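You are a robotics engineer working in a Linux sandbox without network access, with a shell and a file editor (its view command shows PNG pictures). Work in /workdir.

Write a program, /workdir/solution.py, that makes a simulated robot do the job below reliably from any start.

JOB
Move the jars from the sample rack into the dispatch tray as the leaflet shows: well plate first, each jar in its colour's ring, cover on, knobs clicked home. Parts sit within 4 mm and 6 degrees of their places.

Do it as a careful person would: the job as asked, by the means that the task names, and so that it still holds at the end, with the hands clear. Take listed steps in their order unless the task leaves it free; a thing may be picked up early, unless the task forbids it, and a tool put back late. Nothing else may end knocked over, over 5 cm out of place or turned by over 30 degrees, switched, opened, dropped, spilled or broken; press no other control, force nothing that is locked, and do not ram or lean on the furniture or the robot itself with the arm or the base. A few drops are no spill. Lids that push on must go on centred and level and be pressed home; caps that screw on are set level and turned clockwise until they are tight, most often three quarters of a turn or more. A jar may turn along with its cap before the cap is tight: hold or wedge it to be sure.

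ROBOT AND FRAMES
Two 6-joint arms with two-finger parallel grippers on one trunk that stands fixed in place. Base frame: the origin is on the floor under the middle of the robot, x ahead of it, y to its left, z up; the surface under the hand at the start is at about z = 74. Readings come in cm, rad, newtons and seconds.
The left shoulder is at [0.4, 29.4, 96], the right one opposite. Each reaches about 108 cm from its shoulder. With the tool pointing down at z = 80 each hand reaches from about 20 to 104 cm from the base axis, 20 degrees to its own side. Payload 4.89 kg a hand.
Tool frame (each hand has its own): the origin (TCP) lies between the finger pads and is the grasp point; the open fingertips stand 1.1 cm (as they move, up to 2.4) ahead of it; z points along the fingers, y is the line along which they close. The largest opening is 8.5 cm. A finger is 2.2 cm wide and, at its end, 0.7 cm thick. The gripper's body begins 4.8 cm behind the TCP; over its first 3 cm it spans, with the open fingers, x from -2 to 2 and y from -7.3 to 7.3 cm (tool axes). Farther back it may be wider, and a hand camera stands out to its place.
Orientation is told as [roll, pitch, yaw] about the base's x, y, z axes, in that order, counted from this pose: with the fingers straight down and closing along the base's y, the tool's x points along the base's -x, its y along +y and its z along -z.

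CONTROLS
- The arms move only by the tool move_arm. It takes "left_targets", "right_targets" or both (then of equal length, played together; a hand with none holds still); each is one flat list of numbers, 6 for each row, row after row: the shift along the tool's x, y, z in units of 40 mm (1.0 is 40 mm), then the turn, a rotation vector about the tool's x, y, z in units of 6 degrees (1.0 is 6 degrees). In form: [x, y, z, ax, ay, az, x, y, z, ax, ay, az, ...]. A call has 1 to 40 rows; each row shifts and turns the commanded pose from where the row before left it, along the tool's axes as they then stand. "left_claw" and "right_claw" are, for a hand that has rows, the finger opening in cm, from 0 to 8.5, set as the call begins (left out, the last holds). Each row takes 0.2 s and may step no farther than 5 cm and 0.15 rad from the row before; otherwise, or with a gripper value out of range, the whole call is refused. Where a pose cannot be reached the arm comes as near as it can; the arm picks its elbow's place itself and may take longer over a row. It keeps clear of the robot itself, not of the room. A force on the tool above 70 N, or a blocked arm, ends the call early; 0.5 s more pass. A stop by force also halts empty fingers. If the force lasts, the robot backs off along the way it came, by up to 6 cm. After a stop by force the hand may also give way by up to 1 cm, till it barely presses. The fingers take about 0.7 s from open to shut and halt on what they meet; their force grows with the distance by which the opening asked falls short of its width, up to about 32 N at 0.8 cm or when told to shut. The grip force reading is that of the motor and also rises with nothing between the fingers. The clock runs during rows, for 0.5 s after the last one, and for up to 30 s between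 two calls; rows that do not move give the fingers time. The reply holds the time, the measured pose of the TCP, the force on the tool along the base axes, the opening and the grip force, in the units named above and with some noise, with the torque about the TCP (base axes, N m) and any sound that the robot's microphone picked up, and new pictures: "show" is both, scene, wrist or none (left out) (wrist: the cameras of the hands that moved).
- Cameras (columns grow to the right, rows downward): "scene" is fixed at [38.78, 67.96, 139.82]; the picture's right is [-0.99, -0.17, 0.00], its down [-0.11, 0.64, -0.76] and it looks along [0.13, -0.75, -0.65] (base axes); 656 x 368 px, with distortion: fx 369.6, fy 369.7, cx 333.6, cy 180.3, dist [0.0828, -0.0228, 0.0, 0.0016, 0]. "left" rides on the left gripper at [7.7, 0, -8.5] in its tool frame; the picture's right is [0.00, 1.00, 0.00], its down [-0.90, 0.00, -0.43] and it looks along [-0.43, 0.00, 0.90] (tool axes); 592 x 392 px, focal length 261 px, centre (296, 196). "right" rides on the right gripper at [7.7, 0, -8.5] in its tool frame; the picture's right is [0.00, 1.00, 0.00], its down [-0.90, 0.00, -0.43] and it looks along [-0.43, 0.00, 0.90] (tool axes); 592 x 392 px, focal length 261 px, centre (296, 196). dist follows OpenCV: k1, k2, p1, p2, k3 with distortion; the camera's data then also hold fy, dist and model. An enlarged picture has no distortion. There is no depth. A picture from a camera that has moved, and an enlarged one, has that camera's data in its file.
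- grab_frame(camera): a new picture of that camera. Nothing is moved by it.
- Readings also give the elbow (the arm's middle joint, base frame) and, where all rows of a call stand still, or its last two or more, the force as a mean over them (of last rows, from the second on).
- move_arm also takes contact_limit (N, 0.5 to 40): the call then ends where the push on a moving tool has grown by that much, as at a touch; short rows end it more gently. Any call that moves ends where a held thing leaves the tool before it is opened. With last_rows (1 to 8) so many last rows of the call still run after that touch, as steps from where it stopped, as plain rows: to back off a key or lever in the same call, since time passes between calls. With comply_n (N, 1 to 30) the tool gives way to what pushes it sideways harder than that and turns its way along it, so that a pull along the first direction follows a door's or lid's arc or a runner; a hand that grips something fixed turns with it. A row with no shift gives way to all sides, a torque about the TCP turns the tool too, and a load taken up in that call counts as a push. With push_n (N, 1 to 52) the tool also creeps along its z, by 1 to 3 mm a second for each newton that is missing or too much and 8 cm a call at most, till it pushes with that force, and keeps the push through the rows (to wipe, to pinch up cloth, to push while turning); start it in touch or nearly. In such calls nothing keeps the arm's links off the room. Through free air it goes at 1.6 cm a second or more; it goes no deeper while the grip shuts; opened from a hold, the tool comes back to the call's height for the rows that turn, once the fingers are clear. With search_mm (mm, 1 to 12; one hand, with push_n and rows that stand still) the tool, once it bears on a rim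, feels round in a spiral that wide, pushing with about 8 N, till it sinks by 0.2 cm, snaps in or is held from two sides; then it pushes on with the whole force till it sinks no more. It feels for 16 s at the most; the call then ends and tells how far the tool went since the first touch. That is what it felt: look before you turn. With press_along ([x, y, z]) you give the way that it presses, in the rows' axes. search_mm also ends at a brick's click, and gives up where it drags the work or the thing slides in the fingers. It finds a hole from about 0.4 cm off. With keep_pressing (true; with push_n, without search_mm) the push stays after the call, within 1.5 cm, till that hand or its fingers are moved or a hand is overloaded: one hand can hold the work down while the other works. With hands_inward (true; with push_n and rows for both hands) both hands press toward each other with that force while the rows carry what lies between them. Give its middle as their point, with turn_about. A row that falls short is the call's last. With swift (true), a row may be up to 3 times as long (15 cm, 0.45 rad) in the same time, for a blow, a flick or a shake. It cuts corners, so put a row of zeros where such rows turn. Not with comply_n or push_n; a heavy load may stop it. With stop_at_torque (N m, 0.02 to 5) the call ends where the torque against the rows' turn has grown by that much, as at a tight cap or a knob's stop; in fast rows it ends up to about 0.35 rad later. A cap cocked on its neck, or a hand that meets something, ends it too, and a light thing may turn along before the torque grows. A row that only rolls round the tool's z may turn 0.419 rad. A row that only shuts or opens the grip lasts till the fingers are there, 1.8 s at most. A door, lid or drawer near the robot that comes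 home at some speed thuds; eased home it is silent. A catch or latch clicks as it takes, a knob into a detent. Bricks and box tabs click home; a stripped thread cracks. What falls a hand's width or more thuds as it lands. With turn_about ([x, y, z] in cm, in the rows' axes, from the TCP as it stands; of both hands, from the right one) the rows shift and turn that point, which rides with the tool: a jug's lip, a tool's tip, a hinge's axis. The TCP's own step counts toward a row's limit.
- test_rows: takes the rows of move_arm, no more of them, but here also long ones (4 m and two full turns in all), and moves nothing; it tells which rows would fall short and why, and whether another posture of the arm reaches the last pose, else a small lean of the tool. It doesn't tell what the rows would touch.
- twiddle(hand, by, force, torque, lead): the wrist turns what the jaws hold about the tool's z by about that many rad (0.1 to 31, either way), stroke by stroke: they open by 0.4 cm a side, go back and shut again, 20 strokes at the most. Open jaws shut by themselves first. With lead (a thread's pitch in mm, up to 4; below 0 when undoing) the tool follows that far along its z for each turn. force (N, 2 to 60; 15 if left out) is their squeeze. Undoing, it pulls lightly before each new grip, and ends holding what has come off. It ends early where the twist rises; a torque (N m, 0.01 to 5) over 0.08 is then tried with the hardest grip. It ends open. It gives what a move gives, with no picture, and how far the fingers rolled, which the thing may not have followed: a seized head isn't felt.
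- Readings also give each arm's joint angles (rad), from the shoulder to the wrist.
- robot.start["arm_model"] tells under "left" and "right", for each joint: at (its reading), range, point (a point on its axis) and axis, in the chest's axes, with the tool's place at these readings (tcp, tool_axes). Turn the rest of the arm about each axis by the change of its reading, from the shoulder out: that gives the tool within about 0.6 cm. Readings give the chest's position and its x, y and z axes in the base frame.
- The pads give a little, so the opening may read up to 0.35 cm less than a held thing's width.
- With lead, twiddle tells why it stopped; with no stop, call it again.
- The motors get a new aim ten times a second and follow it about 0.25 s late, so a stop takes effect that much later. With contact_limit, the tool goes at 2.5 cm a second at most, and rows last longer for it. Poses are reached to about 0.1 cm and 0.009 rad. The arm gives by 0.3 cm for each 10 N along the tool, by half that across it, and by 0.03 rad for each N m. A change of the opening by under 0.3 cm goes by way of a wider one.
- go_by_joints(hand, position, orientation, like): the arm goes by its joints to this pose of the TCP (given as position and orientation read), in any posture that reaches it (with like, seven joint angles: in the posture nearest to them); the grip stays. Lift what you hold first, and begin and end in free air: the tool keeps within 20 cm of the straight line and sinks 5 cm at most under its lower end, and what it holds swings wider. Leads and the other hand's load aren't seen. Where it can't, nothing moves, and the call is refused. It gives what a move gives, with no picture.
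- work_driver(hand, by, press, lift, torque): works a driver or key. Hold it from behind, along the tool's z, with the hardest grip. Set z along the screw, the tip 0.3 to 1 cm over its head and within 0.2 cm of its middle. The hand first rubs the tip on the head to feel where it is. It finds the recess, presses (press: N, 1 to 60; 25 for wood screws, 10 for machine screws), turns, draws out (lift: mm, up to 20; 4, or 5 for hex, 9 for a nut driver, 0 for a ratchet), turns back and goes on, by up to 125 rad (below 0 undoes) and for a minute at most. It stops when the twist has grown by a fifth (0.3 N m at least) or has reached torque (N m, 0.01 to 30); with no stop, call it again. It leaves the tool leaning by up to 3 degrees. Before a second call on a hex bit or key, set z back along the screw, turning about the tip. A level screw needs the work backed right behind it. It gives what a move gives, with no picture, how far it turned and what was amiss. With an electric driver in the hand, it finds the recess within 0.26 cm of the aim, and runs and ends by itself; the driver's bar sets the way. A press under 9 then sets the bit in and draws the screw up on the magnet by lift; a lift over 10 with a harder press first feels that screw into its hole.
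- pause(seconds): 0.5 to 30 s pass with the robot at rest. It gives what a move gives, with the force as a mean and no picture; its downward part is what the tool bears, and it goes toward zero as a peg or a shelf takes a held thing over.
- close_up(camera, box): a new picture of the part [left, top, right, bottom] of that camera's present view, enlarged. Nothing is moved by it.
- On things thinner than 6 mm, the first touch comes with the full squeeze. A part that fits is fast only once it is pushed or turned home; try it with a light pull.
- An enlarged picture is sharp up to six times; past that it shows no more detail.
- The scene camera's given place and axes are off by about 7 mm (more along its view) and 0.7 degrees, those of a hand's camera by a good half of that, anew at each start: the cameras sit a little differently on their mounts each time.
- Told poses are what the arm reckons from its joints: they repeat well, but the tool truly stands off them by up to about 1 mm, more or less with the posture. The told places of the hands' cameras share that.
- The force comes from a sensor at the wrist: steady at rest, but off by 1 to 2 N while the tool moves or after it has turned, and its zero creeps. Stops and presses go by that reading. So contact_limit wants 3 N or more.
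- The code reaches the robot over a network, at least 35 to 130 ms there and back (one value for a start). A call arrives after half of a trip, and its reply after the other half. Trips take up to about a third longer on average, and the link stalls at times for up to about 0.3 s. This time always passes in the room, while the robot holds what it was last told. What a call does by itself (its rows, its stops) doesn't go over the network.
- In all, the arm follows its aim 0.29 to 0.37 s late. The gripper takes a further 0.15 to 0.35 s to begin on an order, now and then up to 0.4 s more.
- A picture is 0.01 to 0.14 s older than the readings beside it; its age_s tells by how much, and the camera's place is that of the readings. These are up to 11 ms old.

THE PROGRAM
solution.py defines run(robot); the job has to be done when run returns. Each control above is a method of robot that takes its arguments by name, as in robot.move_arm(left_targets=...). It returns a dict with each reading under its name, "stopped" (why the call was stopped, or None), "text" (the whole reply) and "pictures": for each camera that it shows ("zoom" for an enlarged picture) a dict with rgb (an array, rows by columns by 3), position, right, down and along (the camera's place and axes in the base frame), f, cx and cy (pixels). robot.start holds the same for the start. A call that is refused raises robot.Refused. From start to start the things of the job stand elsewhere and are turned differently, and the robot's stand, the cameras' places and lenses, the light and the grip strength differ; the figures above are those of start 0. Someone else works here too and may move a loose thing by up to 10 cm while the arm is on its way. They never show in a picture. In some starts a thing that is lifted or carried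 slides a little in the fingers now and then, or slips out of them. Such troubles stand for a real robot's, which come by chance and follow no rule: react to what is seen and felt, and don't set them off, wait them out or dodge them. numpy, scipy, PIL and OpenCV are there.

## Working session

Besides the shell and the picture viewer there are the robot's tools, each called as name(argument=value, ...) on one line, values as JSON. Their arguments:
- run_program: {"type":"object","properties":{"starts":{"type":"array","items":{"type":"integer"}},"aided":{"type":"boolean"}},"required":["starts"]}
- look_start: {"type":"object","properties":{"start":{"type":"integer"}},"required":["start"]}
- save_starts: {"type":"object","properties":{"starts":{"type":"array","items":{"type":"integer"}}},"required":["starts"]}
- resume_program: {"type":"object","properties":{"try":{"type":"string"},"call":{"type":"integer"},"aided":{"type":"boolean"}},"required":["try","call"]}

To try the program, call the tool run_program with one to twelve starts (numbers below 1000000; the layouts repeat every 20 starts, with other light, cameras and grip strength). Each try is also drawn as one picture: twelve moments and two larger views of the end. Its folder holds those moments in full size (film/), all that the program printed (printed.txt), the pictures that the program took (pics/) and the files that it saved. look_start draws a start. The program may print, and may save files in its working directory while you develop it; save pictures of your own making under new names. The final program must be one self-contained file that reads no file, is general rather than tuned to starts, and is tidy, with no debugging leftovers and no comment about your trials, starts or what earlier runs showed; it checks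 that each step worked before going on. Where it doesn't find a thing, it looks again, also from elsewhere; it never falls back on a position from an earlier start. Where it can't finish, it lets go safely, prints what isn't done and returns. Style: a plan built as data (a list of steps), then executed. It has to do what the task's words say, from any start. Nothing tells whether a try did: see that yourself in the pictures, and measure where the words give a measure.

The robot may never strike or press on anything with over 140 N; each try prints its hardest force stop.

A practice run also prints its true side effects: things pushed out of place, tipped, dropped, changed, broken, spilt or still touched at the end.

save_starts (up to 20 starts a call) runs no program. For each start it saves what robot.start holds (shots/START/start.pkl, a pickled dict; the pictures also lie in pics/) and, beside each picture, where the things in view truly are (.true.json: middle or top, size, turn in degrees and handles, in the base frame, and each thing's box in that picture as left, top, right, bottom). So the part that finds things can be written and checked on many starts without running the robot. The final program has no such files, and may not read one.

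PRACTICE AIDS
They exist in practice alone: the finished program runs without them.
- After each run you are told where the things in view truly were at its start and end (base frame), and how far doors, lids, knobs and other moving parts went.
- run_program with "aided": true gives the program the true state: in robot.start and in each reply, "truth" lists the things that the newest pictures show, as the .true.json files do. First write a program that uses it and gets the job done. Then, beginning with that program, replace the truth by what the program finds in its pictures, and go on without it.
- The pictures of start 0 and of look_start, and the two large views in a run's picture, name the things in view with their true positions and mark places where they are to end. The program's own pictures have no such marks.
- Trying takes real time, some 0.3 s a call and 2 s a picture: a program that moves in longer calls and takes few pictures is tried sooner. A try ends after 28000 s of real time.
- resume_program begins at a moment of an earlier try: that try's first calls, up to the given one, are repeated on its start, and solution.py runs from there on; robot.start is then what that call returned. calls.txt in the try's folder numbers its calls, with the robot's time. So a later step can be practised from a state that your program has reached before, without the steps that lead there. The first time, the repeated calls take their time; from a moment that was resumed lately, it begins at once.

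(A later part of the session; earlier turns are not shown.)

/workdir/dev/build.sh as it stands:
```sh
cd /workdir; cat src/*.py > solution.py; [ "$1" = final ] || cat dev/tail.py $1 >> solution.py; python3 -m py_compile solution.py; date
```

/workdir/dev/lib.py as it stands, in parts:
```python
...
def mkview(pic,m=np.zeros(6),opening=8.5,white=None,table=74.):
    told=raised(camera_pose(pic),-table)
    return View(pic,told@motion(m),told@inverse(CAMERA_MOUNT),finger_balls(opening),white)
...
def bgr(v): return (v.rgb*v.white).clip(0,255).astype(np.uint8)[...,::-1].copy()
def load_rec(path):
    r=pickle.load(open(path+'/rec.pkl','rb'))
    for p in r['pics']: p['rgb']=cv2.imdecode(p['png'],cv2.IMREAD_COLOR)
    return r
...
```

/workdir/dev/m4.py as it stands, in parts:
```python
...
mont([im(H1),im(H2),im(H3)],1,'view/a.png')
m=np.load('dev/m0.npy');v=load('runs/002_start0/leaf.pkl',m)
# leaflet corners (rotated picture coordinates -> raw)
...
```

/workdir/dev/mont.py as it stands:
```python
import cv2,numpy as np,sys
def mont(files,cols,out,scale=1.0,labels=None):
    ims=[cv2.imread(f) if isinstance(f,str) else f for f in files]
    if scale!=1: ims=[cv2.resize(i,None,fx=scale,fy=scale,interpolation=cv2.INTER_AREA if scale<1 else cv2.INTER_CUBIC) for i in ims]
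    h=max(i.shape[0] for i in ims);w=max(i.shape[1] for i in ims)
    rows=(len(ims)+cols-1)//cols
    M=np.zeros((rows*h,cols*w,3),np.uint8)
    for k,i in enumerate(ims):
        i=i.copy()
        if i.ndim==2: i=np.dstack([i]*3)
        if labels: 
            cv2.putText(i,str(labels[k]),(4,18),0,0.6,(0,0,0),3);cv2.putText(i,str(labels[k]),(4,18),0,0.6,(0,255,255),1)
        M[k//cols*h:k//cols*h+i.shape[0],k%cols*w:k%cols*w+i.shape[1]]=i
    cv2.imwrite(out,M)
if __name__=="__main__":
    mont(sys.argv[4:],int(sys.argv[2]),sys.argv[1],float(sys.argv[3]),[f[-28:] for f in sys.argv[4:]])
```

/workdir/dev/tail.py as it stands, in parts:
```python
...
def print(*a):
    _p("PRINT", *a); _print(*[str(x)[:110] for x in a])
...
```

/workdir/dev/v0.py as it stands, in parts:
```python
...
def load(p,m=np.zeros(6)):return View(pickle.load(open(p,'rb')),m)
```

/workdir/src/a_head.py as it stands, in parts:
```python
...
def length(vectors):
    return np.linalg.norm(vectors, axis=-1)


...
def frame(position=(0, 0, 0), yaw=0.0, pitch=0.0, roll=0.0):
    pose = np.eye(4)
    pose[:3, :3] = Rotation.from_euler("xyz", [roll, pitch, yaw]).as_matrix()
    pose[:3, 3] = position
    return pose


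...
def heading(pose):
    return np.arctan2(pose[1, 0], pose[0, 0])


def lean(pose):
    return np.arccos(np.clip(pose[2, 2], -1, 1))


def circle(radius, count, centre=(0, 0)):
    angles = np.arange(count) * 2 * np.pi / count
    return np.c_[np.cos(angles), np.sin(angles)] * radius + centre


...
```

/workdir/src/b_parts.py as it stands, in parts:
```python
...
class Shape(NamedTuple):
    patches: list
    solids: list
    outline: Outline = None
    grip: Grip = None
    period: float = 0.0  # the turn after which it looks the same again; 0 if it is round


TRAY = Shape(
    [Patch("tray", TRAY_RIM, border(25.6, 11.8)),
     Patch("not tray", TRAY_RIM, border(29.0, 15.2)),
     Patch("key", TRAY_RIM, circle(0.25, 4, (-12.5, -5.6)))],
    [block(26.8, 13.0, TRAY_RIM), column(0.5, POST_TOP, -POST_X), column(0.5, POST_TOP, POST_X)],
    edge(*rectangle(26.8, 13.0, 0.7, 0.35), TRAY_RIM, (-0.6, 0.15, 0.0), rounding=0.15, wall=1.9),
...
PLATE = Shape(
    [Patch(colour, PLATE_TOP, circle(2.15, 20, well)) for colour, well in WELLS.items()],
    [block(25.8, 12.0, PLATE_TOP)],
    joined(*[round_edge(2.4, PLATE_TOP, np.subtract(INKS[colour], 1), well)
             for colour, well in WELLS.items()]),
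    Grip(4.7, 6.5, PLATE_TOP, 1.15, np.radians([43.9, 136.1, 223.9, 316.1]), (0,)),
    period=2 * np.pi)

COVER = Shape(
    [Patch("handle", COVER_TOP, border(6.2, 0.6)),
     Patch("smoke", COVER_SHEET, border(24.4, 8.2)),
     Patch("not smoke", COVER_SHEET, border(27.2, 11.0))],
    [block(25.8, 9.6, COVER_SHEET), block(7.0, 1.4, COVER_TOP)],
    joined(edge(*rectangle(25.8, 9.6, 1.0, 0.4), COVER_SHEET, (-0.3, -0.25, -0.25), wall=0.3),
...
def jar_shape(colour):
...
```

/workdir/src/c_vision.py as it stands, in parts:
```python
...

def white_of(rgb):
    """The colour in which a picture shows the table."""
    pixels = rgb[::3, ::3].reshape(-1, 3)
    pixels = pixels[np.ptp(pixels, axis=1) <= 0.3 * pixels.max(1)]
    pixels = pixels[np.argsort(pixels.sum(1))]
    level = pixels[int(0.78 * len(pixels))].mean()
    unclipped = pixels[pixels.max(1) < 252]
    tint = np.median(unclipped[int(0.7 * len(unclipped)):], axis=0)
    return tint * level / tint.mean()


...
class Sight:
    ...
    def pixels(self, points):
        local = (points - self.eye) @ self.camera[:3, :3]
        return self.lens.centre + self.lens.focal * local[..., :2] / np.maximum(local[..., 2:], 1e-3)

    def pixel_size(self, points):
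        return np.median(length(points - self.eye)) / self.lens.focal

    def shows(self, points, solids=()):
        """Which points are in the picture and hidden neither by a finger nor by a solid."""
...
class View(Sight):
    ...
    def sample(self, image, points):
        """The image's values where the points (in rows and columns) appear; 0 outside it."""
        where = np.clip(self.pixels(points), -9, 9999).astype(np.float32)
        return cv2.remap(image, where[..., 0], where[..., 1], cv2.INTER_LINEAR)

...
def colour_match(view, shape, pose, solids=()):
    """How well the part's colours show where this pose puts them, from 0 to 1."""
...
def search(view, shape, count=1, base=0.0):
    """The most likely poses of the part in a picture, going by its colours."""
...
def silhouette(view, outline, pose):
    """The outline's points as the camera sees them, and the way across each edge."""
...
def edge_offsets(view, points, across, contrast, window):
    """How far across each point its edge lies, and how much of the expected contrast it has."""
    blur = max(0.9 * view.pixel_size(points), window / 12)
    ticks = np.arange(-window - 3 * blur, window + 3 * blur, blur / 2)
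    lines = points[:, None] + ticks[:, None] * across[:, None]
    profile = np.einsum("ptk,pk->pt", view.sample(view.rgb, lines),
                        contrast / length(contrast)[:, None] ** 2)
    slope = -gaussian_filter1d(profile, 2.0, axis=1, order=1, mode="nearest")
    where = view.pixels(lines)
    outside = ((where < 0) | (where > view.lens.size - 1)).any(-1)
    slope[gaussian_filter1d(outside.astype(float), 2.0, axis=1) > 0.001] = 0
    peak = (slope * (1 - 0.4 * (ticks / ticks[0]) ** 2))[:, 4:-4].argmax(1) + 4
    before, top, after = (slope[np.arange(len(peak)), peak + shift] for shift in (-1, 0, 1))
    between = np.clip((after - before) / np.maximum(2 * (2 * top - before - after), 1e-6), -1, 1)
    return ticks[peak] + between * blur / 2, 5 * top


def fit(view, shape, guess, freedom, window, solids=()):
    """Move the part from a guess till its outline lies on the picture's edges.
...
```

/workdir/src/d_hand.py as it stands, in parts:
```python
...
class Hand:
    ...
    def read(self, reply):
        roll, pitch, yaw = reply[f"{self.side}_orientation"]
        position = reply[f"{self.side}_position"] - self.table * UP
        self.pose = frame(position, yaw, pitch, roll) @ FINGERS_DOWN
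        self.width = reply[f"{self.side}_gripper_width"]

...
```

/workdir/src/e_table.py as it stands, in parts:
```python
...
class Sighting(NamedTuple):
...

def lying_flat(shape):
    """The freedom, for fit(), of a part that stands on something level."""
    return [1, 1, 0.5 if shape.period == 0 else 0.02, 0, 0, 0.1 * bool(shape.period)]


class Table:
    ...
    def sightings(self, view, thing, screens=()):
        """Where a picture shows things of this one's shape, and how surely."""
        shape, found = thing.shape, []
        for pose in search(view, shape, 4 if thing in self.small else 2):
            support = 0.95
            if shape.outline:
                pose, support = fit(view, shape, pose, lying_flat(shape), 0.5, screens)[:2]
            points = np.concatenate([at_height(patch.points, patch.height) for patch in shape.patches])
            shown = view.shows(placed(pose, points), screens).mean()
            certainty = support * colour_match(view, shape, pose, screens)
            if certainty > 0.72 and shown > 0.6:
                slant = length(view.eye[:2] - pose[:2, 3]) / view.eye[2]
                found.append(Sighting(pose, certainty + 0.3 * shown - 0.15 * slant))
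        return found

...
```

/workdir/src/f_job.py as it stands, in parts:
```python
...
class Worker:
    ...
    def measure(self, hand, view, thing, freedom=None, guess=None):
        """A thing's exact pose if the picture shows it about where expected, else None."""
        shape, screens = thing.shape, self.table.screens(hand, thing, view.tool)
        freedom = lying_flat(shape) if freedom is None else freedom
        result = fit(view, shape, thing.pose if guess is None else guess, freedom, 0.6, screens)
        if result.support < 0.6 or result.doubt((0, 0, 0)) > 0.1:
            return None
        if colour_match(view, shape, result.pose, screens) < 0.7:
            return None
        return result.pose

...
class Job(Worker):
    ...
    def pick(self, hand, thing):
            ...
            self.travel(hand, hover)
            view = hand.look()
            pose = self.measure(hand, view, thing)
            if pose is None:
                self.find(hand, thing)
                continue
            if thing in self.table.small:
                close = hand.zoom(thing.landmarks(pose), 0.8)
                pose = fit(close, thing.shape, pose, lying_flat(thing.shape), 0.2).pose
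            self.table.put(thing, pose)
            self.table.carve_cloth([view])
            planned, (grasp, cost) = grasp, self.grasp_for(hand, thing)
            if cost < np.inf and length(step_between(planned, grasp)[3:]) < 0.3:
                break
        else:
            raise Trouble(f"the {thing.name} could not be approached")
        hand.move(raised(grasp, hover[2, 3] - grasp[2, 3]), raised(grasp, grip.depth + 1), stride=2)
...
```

View /workdir/view/d1.png

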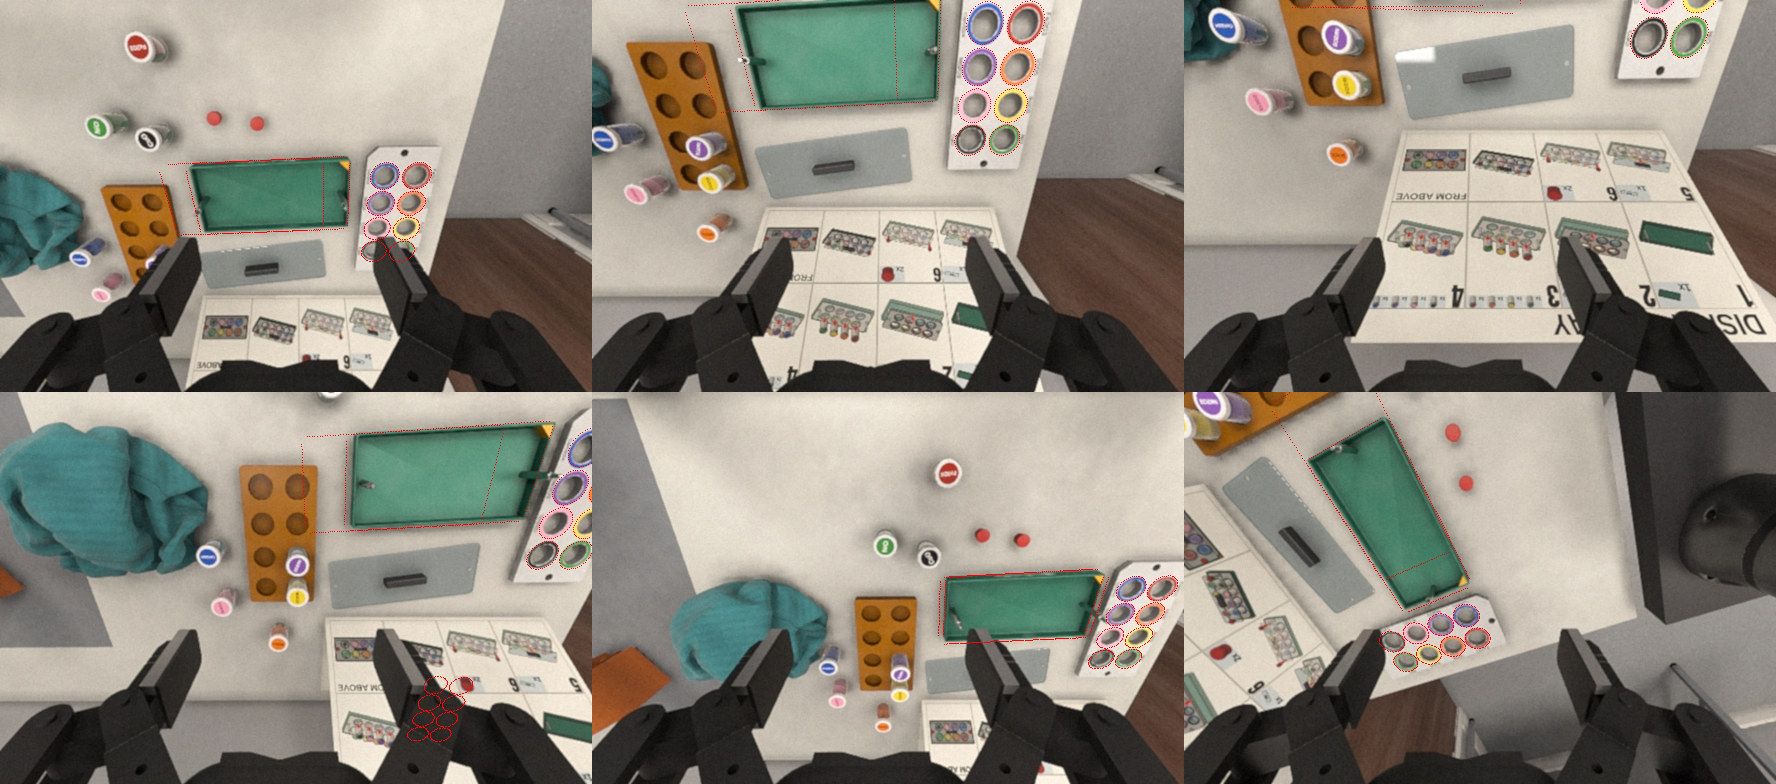

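```bash
cd /workdir && ls runs/002_start0 runs/003_start0 | head -80; cat dev/v0.py | head -40
```

```text
runs/002_start0:
calls.txt
cover-1.pkl
cover-1.png
cover.pkl
cover.png
cover0.pkl
cover0.png
cover1.pkl
cover1.png
film
film.png
jarz.pkl
jarz.png
knob.pkl
knob.png
knobz.pkl
knobz.png
leaf.pkl
leaf.png
leaf00.pkl
leaf00.png
leaf01.pkl
leaf01.png
leaf02.pkl
leaf02.png
leaf03.pkl
leaf03.png
leaf10.pkl
leaf10.png
leaf11.pkl
leaf11.png
leaf12.pkl
leaf12.png
leaf13.pkl
leaf13.png
pics
plate-1.pkl
plate-1.png
plate.pkl
plate.png
plate0.pkl
plate0.png
plate1.pkl
plate1.png
printed.txt
solution.py
tray-1.pkl
tray-1.png
tray.pkl
tray.png
tray1.pkl
tray1.png

runs/003_start0:
G0.pkl
G0.png
G2.pkl
G2.png
G4.pkl
G4.png
G6.pkl
G6.png
G8.5.pkl
G8.5.png
P0.pkl
P0.png
P0z.pkl
P0z.png
P1.pkl
P1.png
P1z.pkl
P1z.png
P2.pkl
P2.png
P2e-1.pkl
P2e-1.png
P2e1.pkl
P2e1.png
P2z.pkl
import numpy as np, cv2, pickle
from scipy.spatial.transform import Rotation as Rot
from scipy.optimize import least_squares
from scipy import ndimage as ndi
class View:
    def __init__(s,pic,m=np.zeros(6)):
        s.rgb=pic['rgb'].astype(np.float32);s.f=pic['f'];s.c=np.array([pic['cx'],pic['cy']])-0.5
        A=np.stack([pic['right'],pic['down'],pic['along']],1);u,_,vt=np.linalg.svd(A);s.R0=u@vt;s.p0=np.array(pic['position']);s.mount(m)
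    def mount(s,m):
        s.p=s.p0+s.R0@m[:3];s.R=s.R0@Rot.from_rotvec(m[3:6]).as_matrix();return s
    def px(s,P):
        d=(np.asarray(P)-s.p)@s.R;return s.c+s.f*d[...,:2]/d[...,2:]
    def ray(s,uv):
        d=(np.asarray(uv,float)-s.c)/s.f;return np.concatenate([d,np.ones_like(d[...,:1])],-1)@s.R.T
    def onto(s,uv,z):
        d=s.ray(uv);return s.p+d*(z-s.p[2])/d[...,2:]
    def sample(s,P):
        uv=s.px(P).astype(np.float32)
        return cv2.remap(s.rgb,uv[...,0],uv[...,1],cv2.INTER_CUBIC,borderValue=(np.nan,)*3)
    def ortho(s,c,yaw,w,h,res):
        x,y=np.meshgrid(np.arange(-w/2,w/2+1e-6,res),np.arange(h/2,-h/2-1e-6,-res))
        a=np.array([np.cos(yaw),np.sin(yaw),0]);b=np.array([-a[1],a[0],0])
        return np.nan_to_num(s.sample(np.asarray(c)+x[...,None]*a+y[...,None]*b)).clip(0,255).astype(np.uint8)
def circle(v,c,r,w,n=48):
    a=np.arange(n)*2*np.pi/n;N=np.stack([np.cos(a),np.sin(a),0*a],1);t=np.linspace(-w,w,61)
    pr=v.sample(c+N[:,None]*(r+t)[None,:,None]);ok=np.isfinite(pr).all((1,2))
    if ok.sum()<n*.8:return None
    pix=np.linalg.norm(c-v.p)/v.f
    g=np.linalg.norm(ndi.gaussian_filter1d(np.nan_to_num(pr),max(1,pix/(t[1]-t[0])),axis=1,order=1,mode='nearest'),axis=2)
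    k=g[:,1:-1].argmax(1)+1;i=np.arange(n);a0,a1,a2=g[i,k-1],g[i,k],g[i,k+1]
    e=t[k]+np.clip(0.5*(a0-a2)/(a0-2*a1+a2-1e-9),-1,1)*(t[1]-t[0])
    Q=(N*(r+e)[:,None])[ok,:2]
    f=least_squares(lambda x:np.linalg.norm(Q-x[:2],axis=1)-x[2],[0,0,r],loss='cauchy',f_scale=0.02)
    return c+[f.x[0],f.x[1],0],f.x[2],np.median(abs(f.fun))
def load(p,m=np.zeros(6)):return View(pickle.load(open(p,'rb')),m)
```

```bash
cd /workdir && cat > dev/d2.py <<'EOF'
from lib import *
m=np.load('dev/m0.npy'); print(m)
imgs=[]
def show(v,shape,pose,scale=2):
    img=cv2.resize(bgr(v),None,fx=scale,fy=scale,interpolation=cv2.INTER_CUBIC)
    pts,ac=silhouette(v,shape.outline,pose); sh=v.shows(pts)
    tol=max(1.2*v.pixel_size(pts),0.05)
    off,st=edge_offsets(v,pts,ac,shape.outline.contrast,2.2*tol)
    for (x,y),o,s,k in zip((v.pixels(pts)+0.5)*scale-0.5,off,st,sh):
        if k: cv2.circle(img,(int(round(x)),int(round(y))),1,(0,255,0) if abs(o)<tol and s>0.12 else (0,0,255) if s>0.12 else (255,0,0),-1)
    return img,off,st,sh
for n in ['P0','P2','T0','T2']:
    p=pickle.load(open(f'runs/003_start0/{n}.pkl','rb')); v=mkview(p,m[:6])
    shape=PLATE if n[0]=='P' else TRAY
    pose=search(v,shape)[0]
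    f=fit(v,shape,pose,[1,1,1,0.02,0.02,0.1],0.5); print(n,f.pose[:3,3],f.support,colour_match(v,shape,f.pose))
    img,off,st,sh=show(v,shape,f.pose); imgs.append(img)
    if n[0]=='P':
        print(np.median(off.reshape(8,-1),1),np.median(st.reshape(8,-1),1))
mont(imgs,2,'view/d2.png',1)
EOF
ls runs/003_start0/*.pkl | xargs -n1 basename | tr '\n' ' '; python3 dev/d2.py
```

```text
G0.pkl G2.pkl G4.pkl G6.pkl G8.5.pkl P0.pkl P0z.pkl P1.pkl P1z.pkl P2.pkl P2e-1.pkl P2e1.pkl P2z.pkl P3.pkl P3z.pkl P4.pkl P4z.pkl P5.pkl P5z.pkl P6.pkl P6z.pkl P7.pkl P7z.pkl P8.pkl P8e-1.pkl P8e1.pkl P8z.pkl P9.pkl P9z.pkl T0.pkl T0c.pkl T0e-1.pkl T0e1.pkl T0z.pkl T1.pkl T1e-1.pkl T1e1.pkl T1z.pkl T2.pkl T2e-1.pkl T2e1.pkl T2z.pkl T3.pkl T3e-1.pkl T3e1.pkl T3z.pkl T4.pkl T4e-1.pkl T4e1.pkl T4z.pkl T5.pkl T5c.pkl T5e-1.pkl T5e1.pkl T5z.pkl T6.pkl T6e-1.pkl T6e1.pkl T6z.pkl [-0.126 -0.311 -0.077 -0.003  0.     0.001 54.273 27.532 75.4    0.011  5.2    5.4    0.     0.     0.     0.   ]
P0 [54.281 27.531 -0.029] 0.9921875 0.9999952
[-0.004 -0.004 -0.006 -0.007 -0.003 -0.     0.008 -0.016] [1.017 0.824 0.621 0.835 0.974 0.884 0.5   0.952]
P2 [54.277 27.53   0.011] 0.9973958333333334 1.0
[-0.001 -0.003 -0.008 -0.    -0.001  0.005  0.011 -0.008] [0.956 0.785 0.622 0.841 0.918 0.836 0.5   0.903]
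T0 [44.041  3.947 -0.039] 0.963302752293578 0.98072857
T2 [43.973  4.008  0.007] 0.9779005524861878 0.9800589
```

View /workdir/view/d2.png

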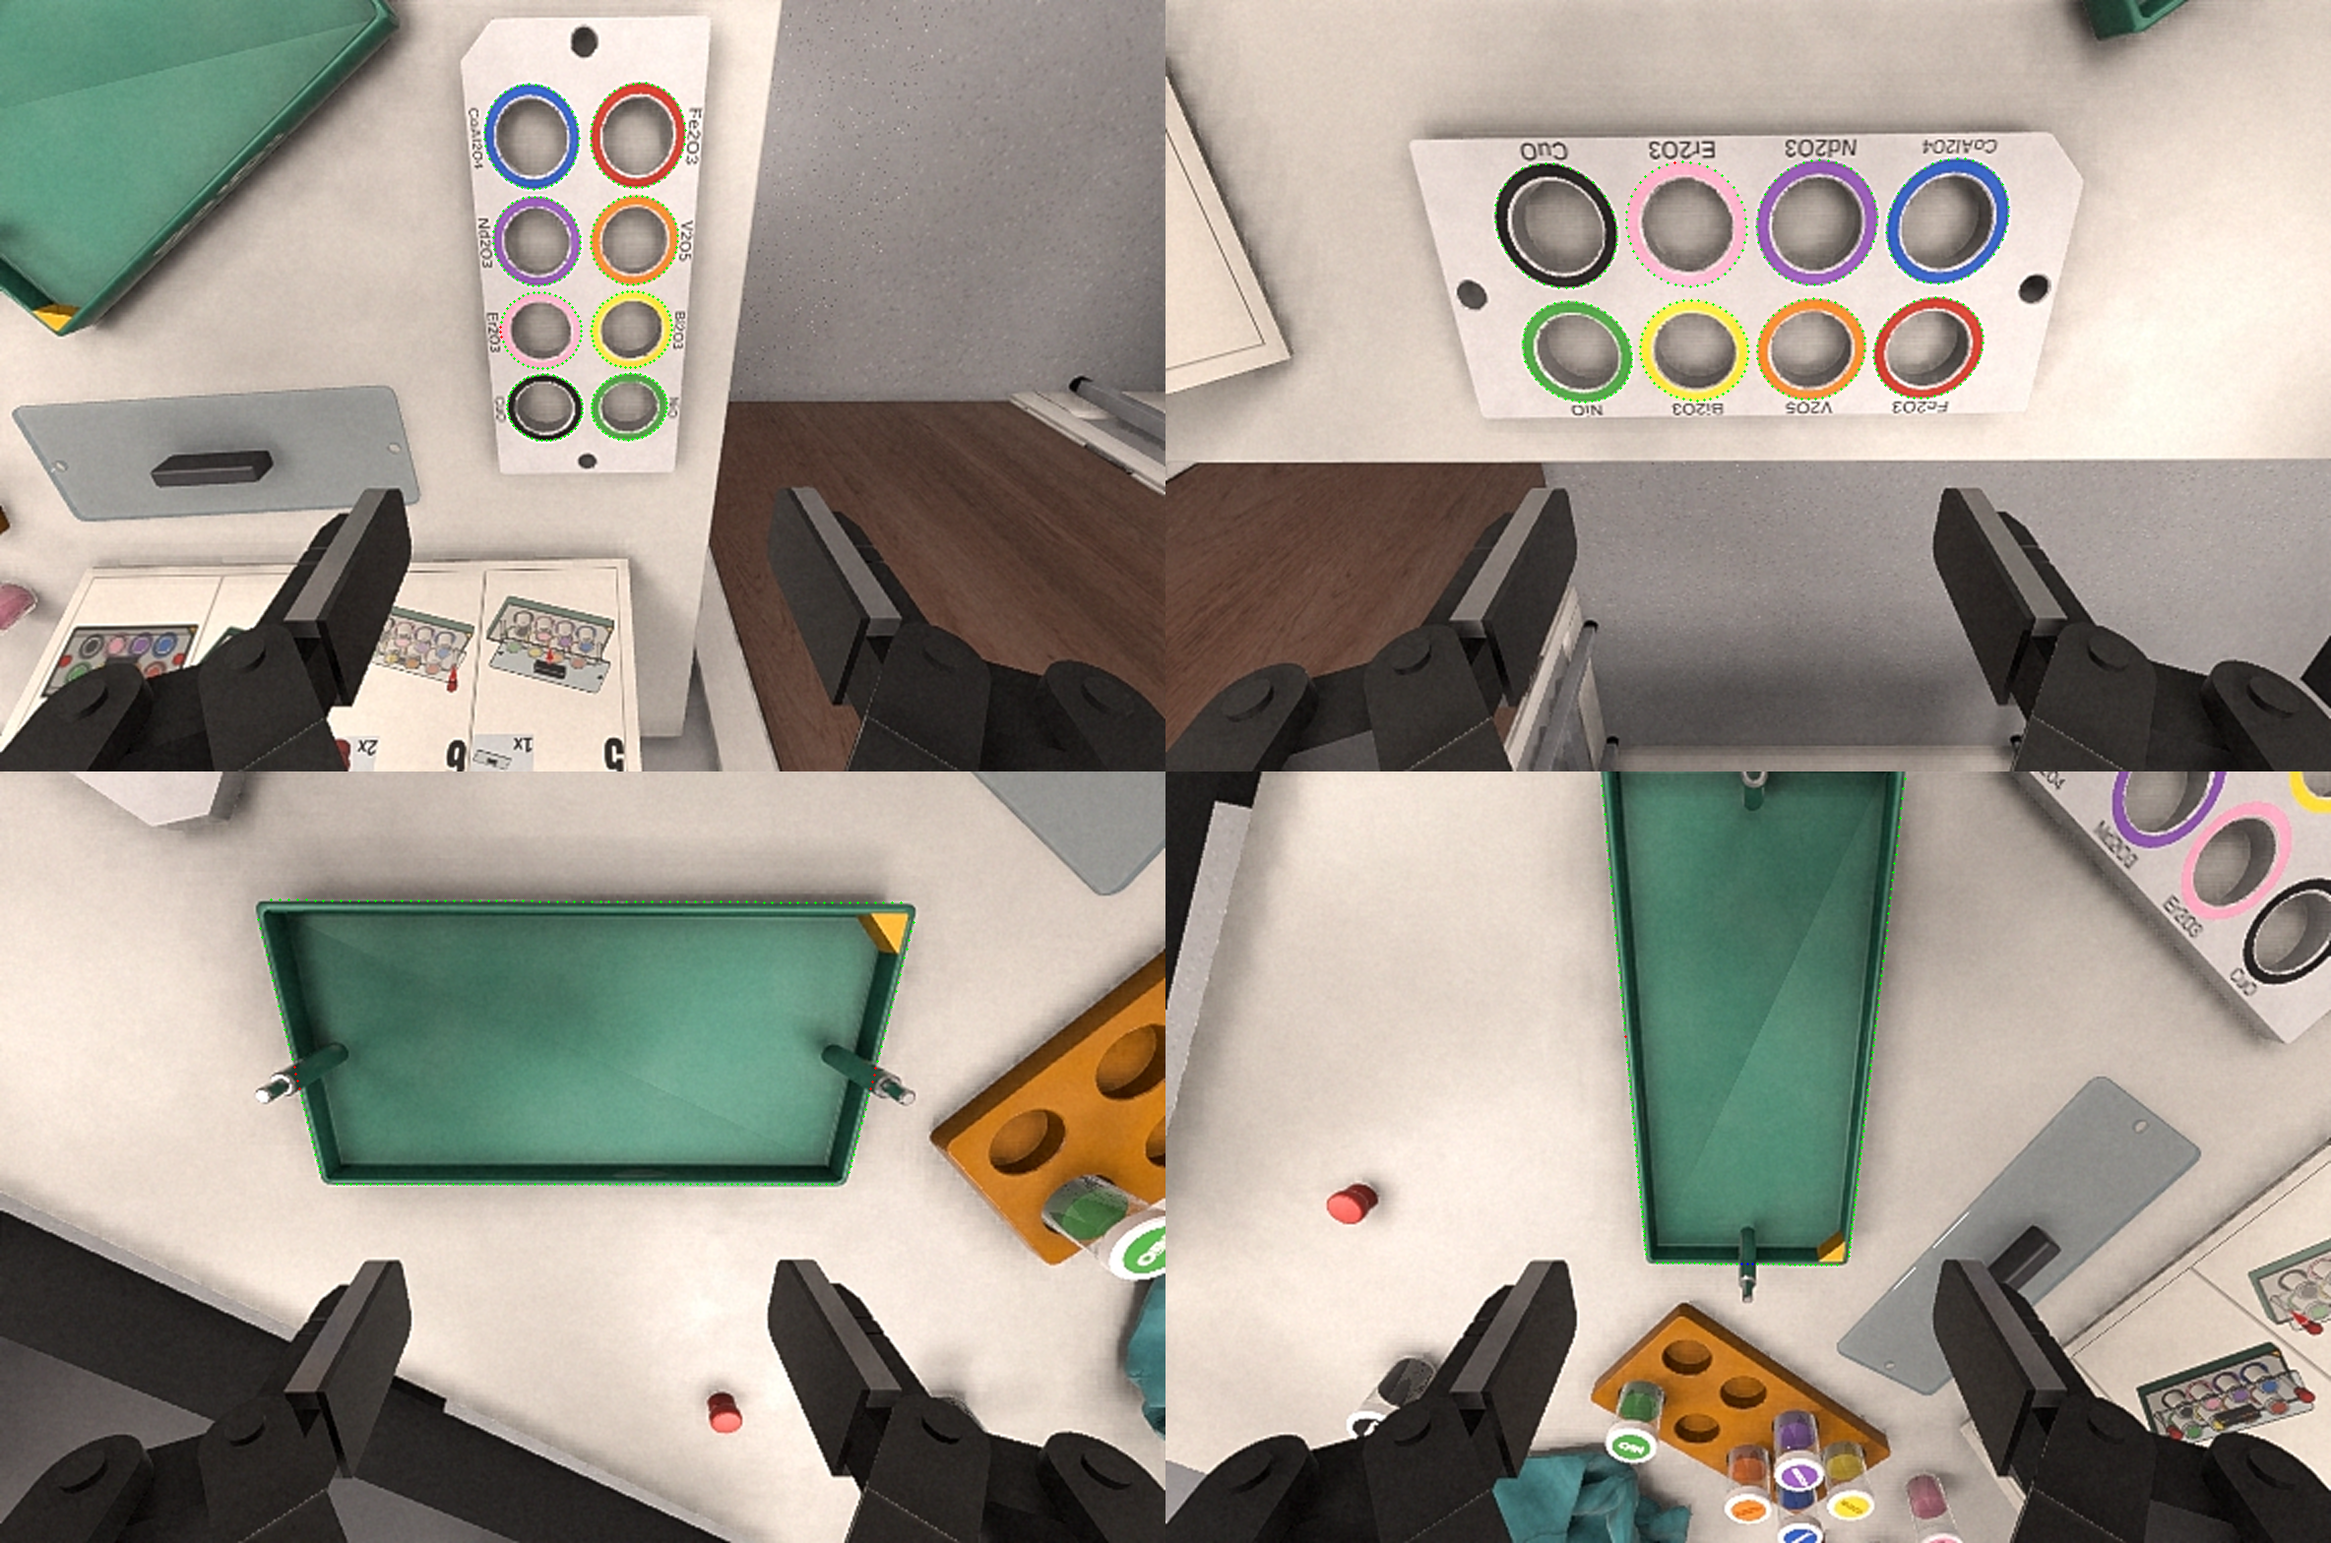

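```bash
cd /workdir && cat > dev/d3.py <<'EOF'
from lib import *
m=np.load('dev/m0.npy')
r=load_rec('runs/006_start4')
def both(v,shape,g):
    out=[]
    for gam in (1,1.5,2.2):
        w=mkview(v.picture); w.camera=v.camera; w.eye=v.eye; w.rgb=w.rgb**gam
        f=fit(w,shape,g,[1,1,2,0.02,0.02,0.1],0.5); out.append((f.pose[2,3],f.support))
    return np.array(out).T
for n in ['P0','P2','P4','T0','T2','T3','T4','T0z','T2z']:
    p=pickle.load(open(f'runs/003_start0/{n}.pkl','rb')); v=mkview(p,m[:6])
    shape=PLATE if n[0]=='P' else TRAY
    print(n,*both(v,shape,search(v,shape)[0]))
for p in r['pics'][:2]+r['pics'][3:4]:
    v=mkview(p)
    for n,shape in (('plate',PLATE),('tray',TRAY),('cover',COVER),('purple',jar_shape('purple')),('yellow',jar_shape('yellow')),('blue',jar_shape('blue'))):
        s=search(v,shape)
        if s: print(p['n'],n,*both(v,shape,s[0]))
EOF
python3 dev/d3.py
```

```text
P0 [-0.029 -0.016  0.003] [0.992 0.992 0.987]
P2 [0.011 0.016 0.021] [0.997 0.997 0.995]
P4 [0.012 0.02  0.03 ] [0.997 0.997 0.995]
T0 [-0.039 -0.018 -0.005] [0.963 0.95  0.849]
T2 [0.007 0.029 0.049] [0.978 0.983 0.983]
T3 [-0.03  -0.022 -0.013] [0.977 0.972 0.972]
T4 [-0.099 -0.039 -0.006] [0.968 0.968 0.968]
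T0z [-0.021 -0.019 -0.016] [0.963 0.963 0.963]
T2z [0.003 0.008 0.016] [0.981 0.981 0.981]
5 plate [-0.892 -0.862 -0.816] [0.749 0.754 0.772]
5 tray [-1.205 -0.984 -0.794] [0.94  0.959 0.968]
5 cover [-0.717 -0.66  -0.584] [0.934 0.93  0.934]
5 purple [0.125 0.559 0.783] [0.438 0.396 0.458]
5 yellow [ 2.315 -0.129 -0.049] [0.562 0.458 0.5  ]
5 blue [-0.744 -0.738 -0.714] [0.896 0.938 0.938]
7 plate [-0.838 -0.826 -0.811] [0.87  0.873 0.873]
7 tray [-1.135 -0.83  -0.69 ] [0.981 0.987 0.994]
7 cover [-0.591 -0.547 -0.488] [1. 1. 1.]
7 purple [-1.222 -1.159 -1.085] [1. 1. 1.]
7 yellow [-2.024 -1.725 -1.409] [1. 1. 1.]
7 blue [-0.714 -0.682 -0.645] [0.949 0.949 0.949]
11 plate [-0.846 -0.849 -0.865] [0.731 0.749 0.775]
11 tray [-1.522 -1.057 -0.782] [0.963 0.968 0.959]
11 cover [-0.822 -0.777 -0.712] [1. 1. 1.]
11 purple [-1.999 -1.835 -1.64 ] [1. 1. 1.]
11 yellow [-3.225 -2.532 -1.883] [1. 1. 1.]
11 blue [-2.203 -1.939 -1.636] [1. 1. 1.]
```

```bash
cd /workdir && python3 - <<'EOF'
import re
def sub(f,a,b):
    s=open(f).read(); assert s.count(a)==1,(f,a,s.count(a)); open(f,'w').write(s.replace(a,b))
sub('src/c_vision.py','''    profile = np.einsum("ptk,pk->pt", view.sample(view.rgb, lines),
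                        contrast / length(contrast)[:, None] ** 2)
''','''    colours = view.sample(view.rgb, lines)
    light = colours ** GAMMA / np.maximum(colours.max((1, 2), keepdims=True), 0.5) ** (GAMMA - 1)
    profile = np.einsum("ptk,pk->pt", light, contrast / length(contrast)[:, None] ** 2)
''')
sub('src/c_vision.py','''

def white_of(rgb):''','''GAMMA = 2.2


def white_of(rgb):''')
sub('src/e_table.py','''def lying_flat(shape):
    """The freedom, for fit(), of a part that stands on something level."""
    return [1, 1, 0.5 if shape.period == 0 else 0.02, 0, 0, 0.1 * bool(shape.period)]
''','''def freedom_of(shape, rise=0.0, tilt=0.0):
    """How far off, for fit(), a guess at a part's pose may be."""
    return [1, 1, rise, tilt, tilt, 0.1 * bool(shape.period)]
''')
sub('src/e_table.py','''                pose, support = fit(view, shape, pose, lying_flat(shape), 0.5, screens)[:2]
''','''                freedom = freedom_of(shape) if thing in self.small else freedom_of(shape, 1, 0.01)
                pose, support = fit(view, shape, pose, freedom, 0.5, screens)[:2]
''')
sub('src/e_table.py','''            if certainty > 0.72 and shown > 0.6:
                slant = length(view.eye[:2] - pose[:2, 3]) / view.eye[2]
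                found.append(Sighting(pose, certainty + 0.3 * shown - 0.15 * slant))
''','''            if certainty > shape.certainty and shown > 0.6:
                slant = length(view.eye[:2] - pose[:2, 3]) / view.eye[2]
                found.append(Sighting(level(pose), certainty + 0.3 * shown - 0.15 * slant))
''')
sub('src/a_head.py','''def lean(pose):''','''def level(pose, height=0.0):
    return frame((*pose[:2, 3], height), heading(pose))


def lean(pose):''')
sub('src/b_parts.py','''0 if it is round
''','''0 if it is round
    certainty: float = 0.72  # that a picture must give for it to count as seen
''')
sub('src/b_parts.py','''316.1]), (0,)),
    period=2 * np.pi)''','''316.1]), (0,)),
    period=2 * np.pi, certainty=0.35)''')
sub('src/f_job.py','freedom = lying_flat(shape) if','freedom = freedom_of(shape) if')
sub('src/f_job.py','pose, lying_flat(thing.shape), 0.2)','pose, freedom_of(thing.shape, 0.5), 0.2)')
EOF
cat > dev/ed.py <<'EOF'
def sub(f,a,b):
    import glob
    f=glob.glob('/workdir/src/'+f+'*')[0] if '/' not in f else f
    s=open(f).read(); assert s.count(a)==1,(f,a,s.count(a)); open(f,'w').write(s.replace(a,b))
EOF
bash dev/build.sh
```

```text
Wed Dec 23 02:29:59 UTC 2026
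```

run_program(starts=[4], aided=true)

```text
start 4: the program ran to its end; ended at 207 s after 77 calls; force stops 0; side effects: none; picture: runs/007_start4/film.png
truly, at the start (base frame, cm): dispatch tray middle [52.2, 24.4, 77.6], turned -87.0 degrees; well plate middle [56.2, 46.5, 74.7], turned 0.0 degrees; red powder jar middle [29.3, 8.5, 76.6], turned -84.0 degrees; orange powder jar middle [79.4, -0.7, 76.6], turned 83.0 degrees; yellow powder jar middle [69.8, 2.8, 77.0], turned 1.0 degrees; green powder jar middle [39.3, 0.0, 76.6], turned 171.0 degrees; blue powder jar middle [62.9, -10.9, 76.6], turned -91.0 degrees; purple powder jar middle [64.3, 2.8, 77.0], turned -22.0 degrees; pink powder jar middle [71.9, -10.0, 76.6], turned -171.0 degrees; black powder jar middle [41.1, 6.8, 76.6], turned -151.0 degrees; jar cover middle [68.6, 21.5, 75.3], turned -82.0 degrees; press knob middle [39.5, 22.4, 74.9], turned -49.0 degrees; press knob middle [38.7, 15.8, 74.9], turned -108.0 degrees; teal t-shirt middle [56.9, -23.6, 78.6], its own corners (two of the hem, then the upper outer ends) [[66.7, -27.9, 74.2], [63.5, -26.0, 74.1], [66.5, -19.6, 77.1], [66.5, -21.1, 74.4]], the middle of its top edge [51.0, -21.5, 81.9], 12% lying open; sample rack middle [61.5, 0.0, 74.8], turned 0.0 degrees; leaflet middle [86.3, 29.0, 87.3], turned -90.0 degrees
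truly, at the end (base frame, cm): dispatch tray middle [52.2, 24.4, 77.6], turned -87.0 degrees; well plate middle [52.2, 24.5, 75.4], turned -87.0 degrees; red powder jar middle [29.3, 8.5, 76.6], turned -84.0 degrees; orange powder jar middle [79.4, -0.7, 76.6], turned 83.0 degrees; yellow powder jar middle [69.8, 2.8, 77.0], turned 1.0 degrees; green powder jar middle [39.3, 0.0, 76.6], turned 171.0 degrees; blue powder jar middle [62.9, -10.9, 76.6], turned -91.0 degrees; purple powder jar middle [64.3, 2.8, 77.0], turned -22.0 degrees; pink powder jar middle [71.9, -10.0, 76.6], turned -171.0 degrees; black powder jar middle [41.1, 6.8, 76.6], turned -151.0 degrees; jar cover middle [68.6, 21.5, 75.3], turned -82.0 degrees; press knob middle [39.5, 22.4, 74.9], turned -49.0 degrees; press knob middle [38.7, 15.8, 74.9], turned -108.0 degrees; sample rack middle [61.5, 0.0, 74.8], turned 0.0 degrees; teal t-shirt middle [56.9, -23.6, 78.6], its own corners (two of the hem, then the upper outer ends) [[66.7, -27.9, 74.2], [63.5, -26.0, 74.1], [66.5, -19.6, 77.1], [66.5, -21.1, 74.4]], the middle of its top edge [51.0, -21.5, 81.9], 12% lying open
== find the tray and the well plate
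== set the well plate into the tray
short well plate 5.494937705580829
seated [ 0.057  0.079  5.495 -0.002  0.003 -0.003]
TROUBLE not found: dispatch tray
cpu 84 s, 33 pictures
```

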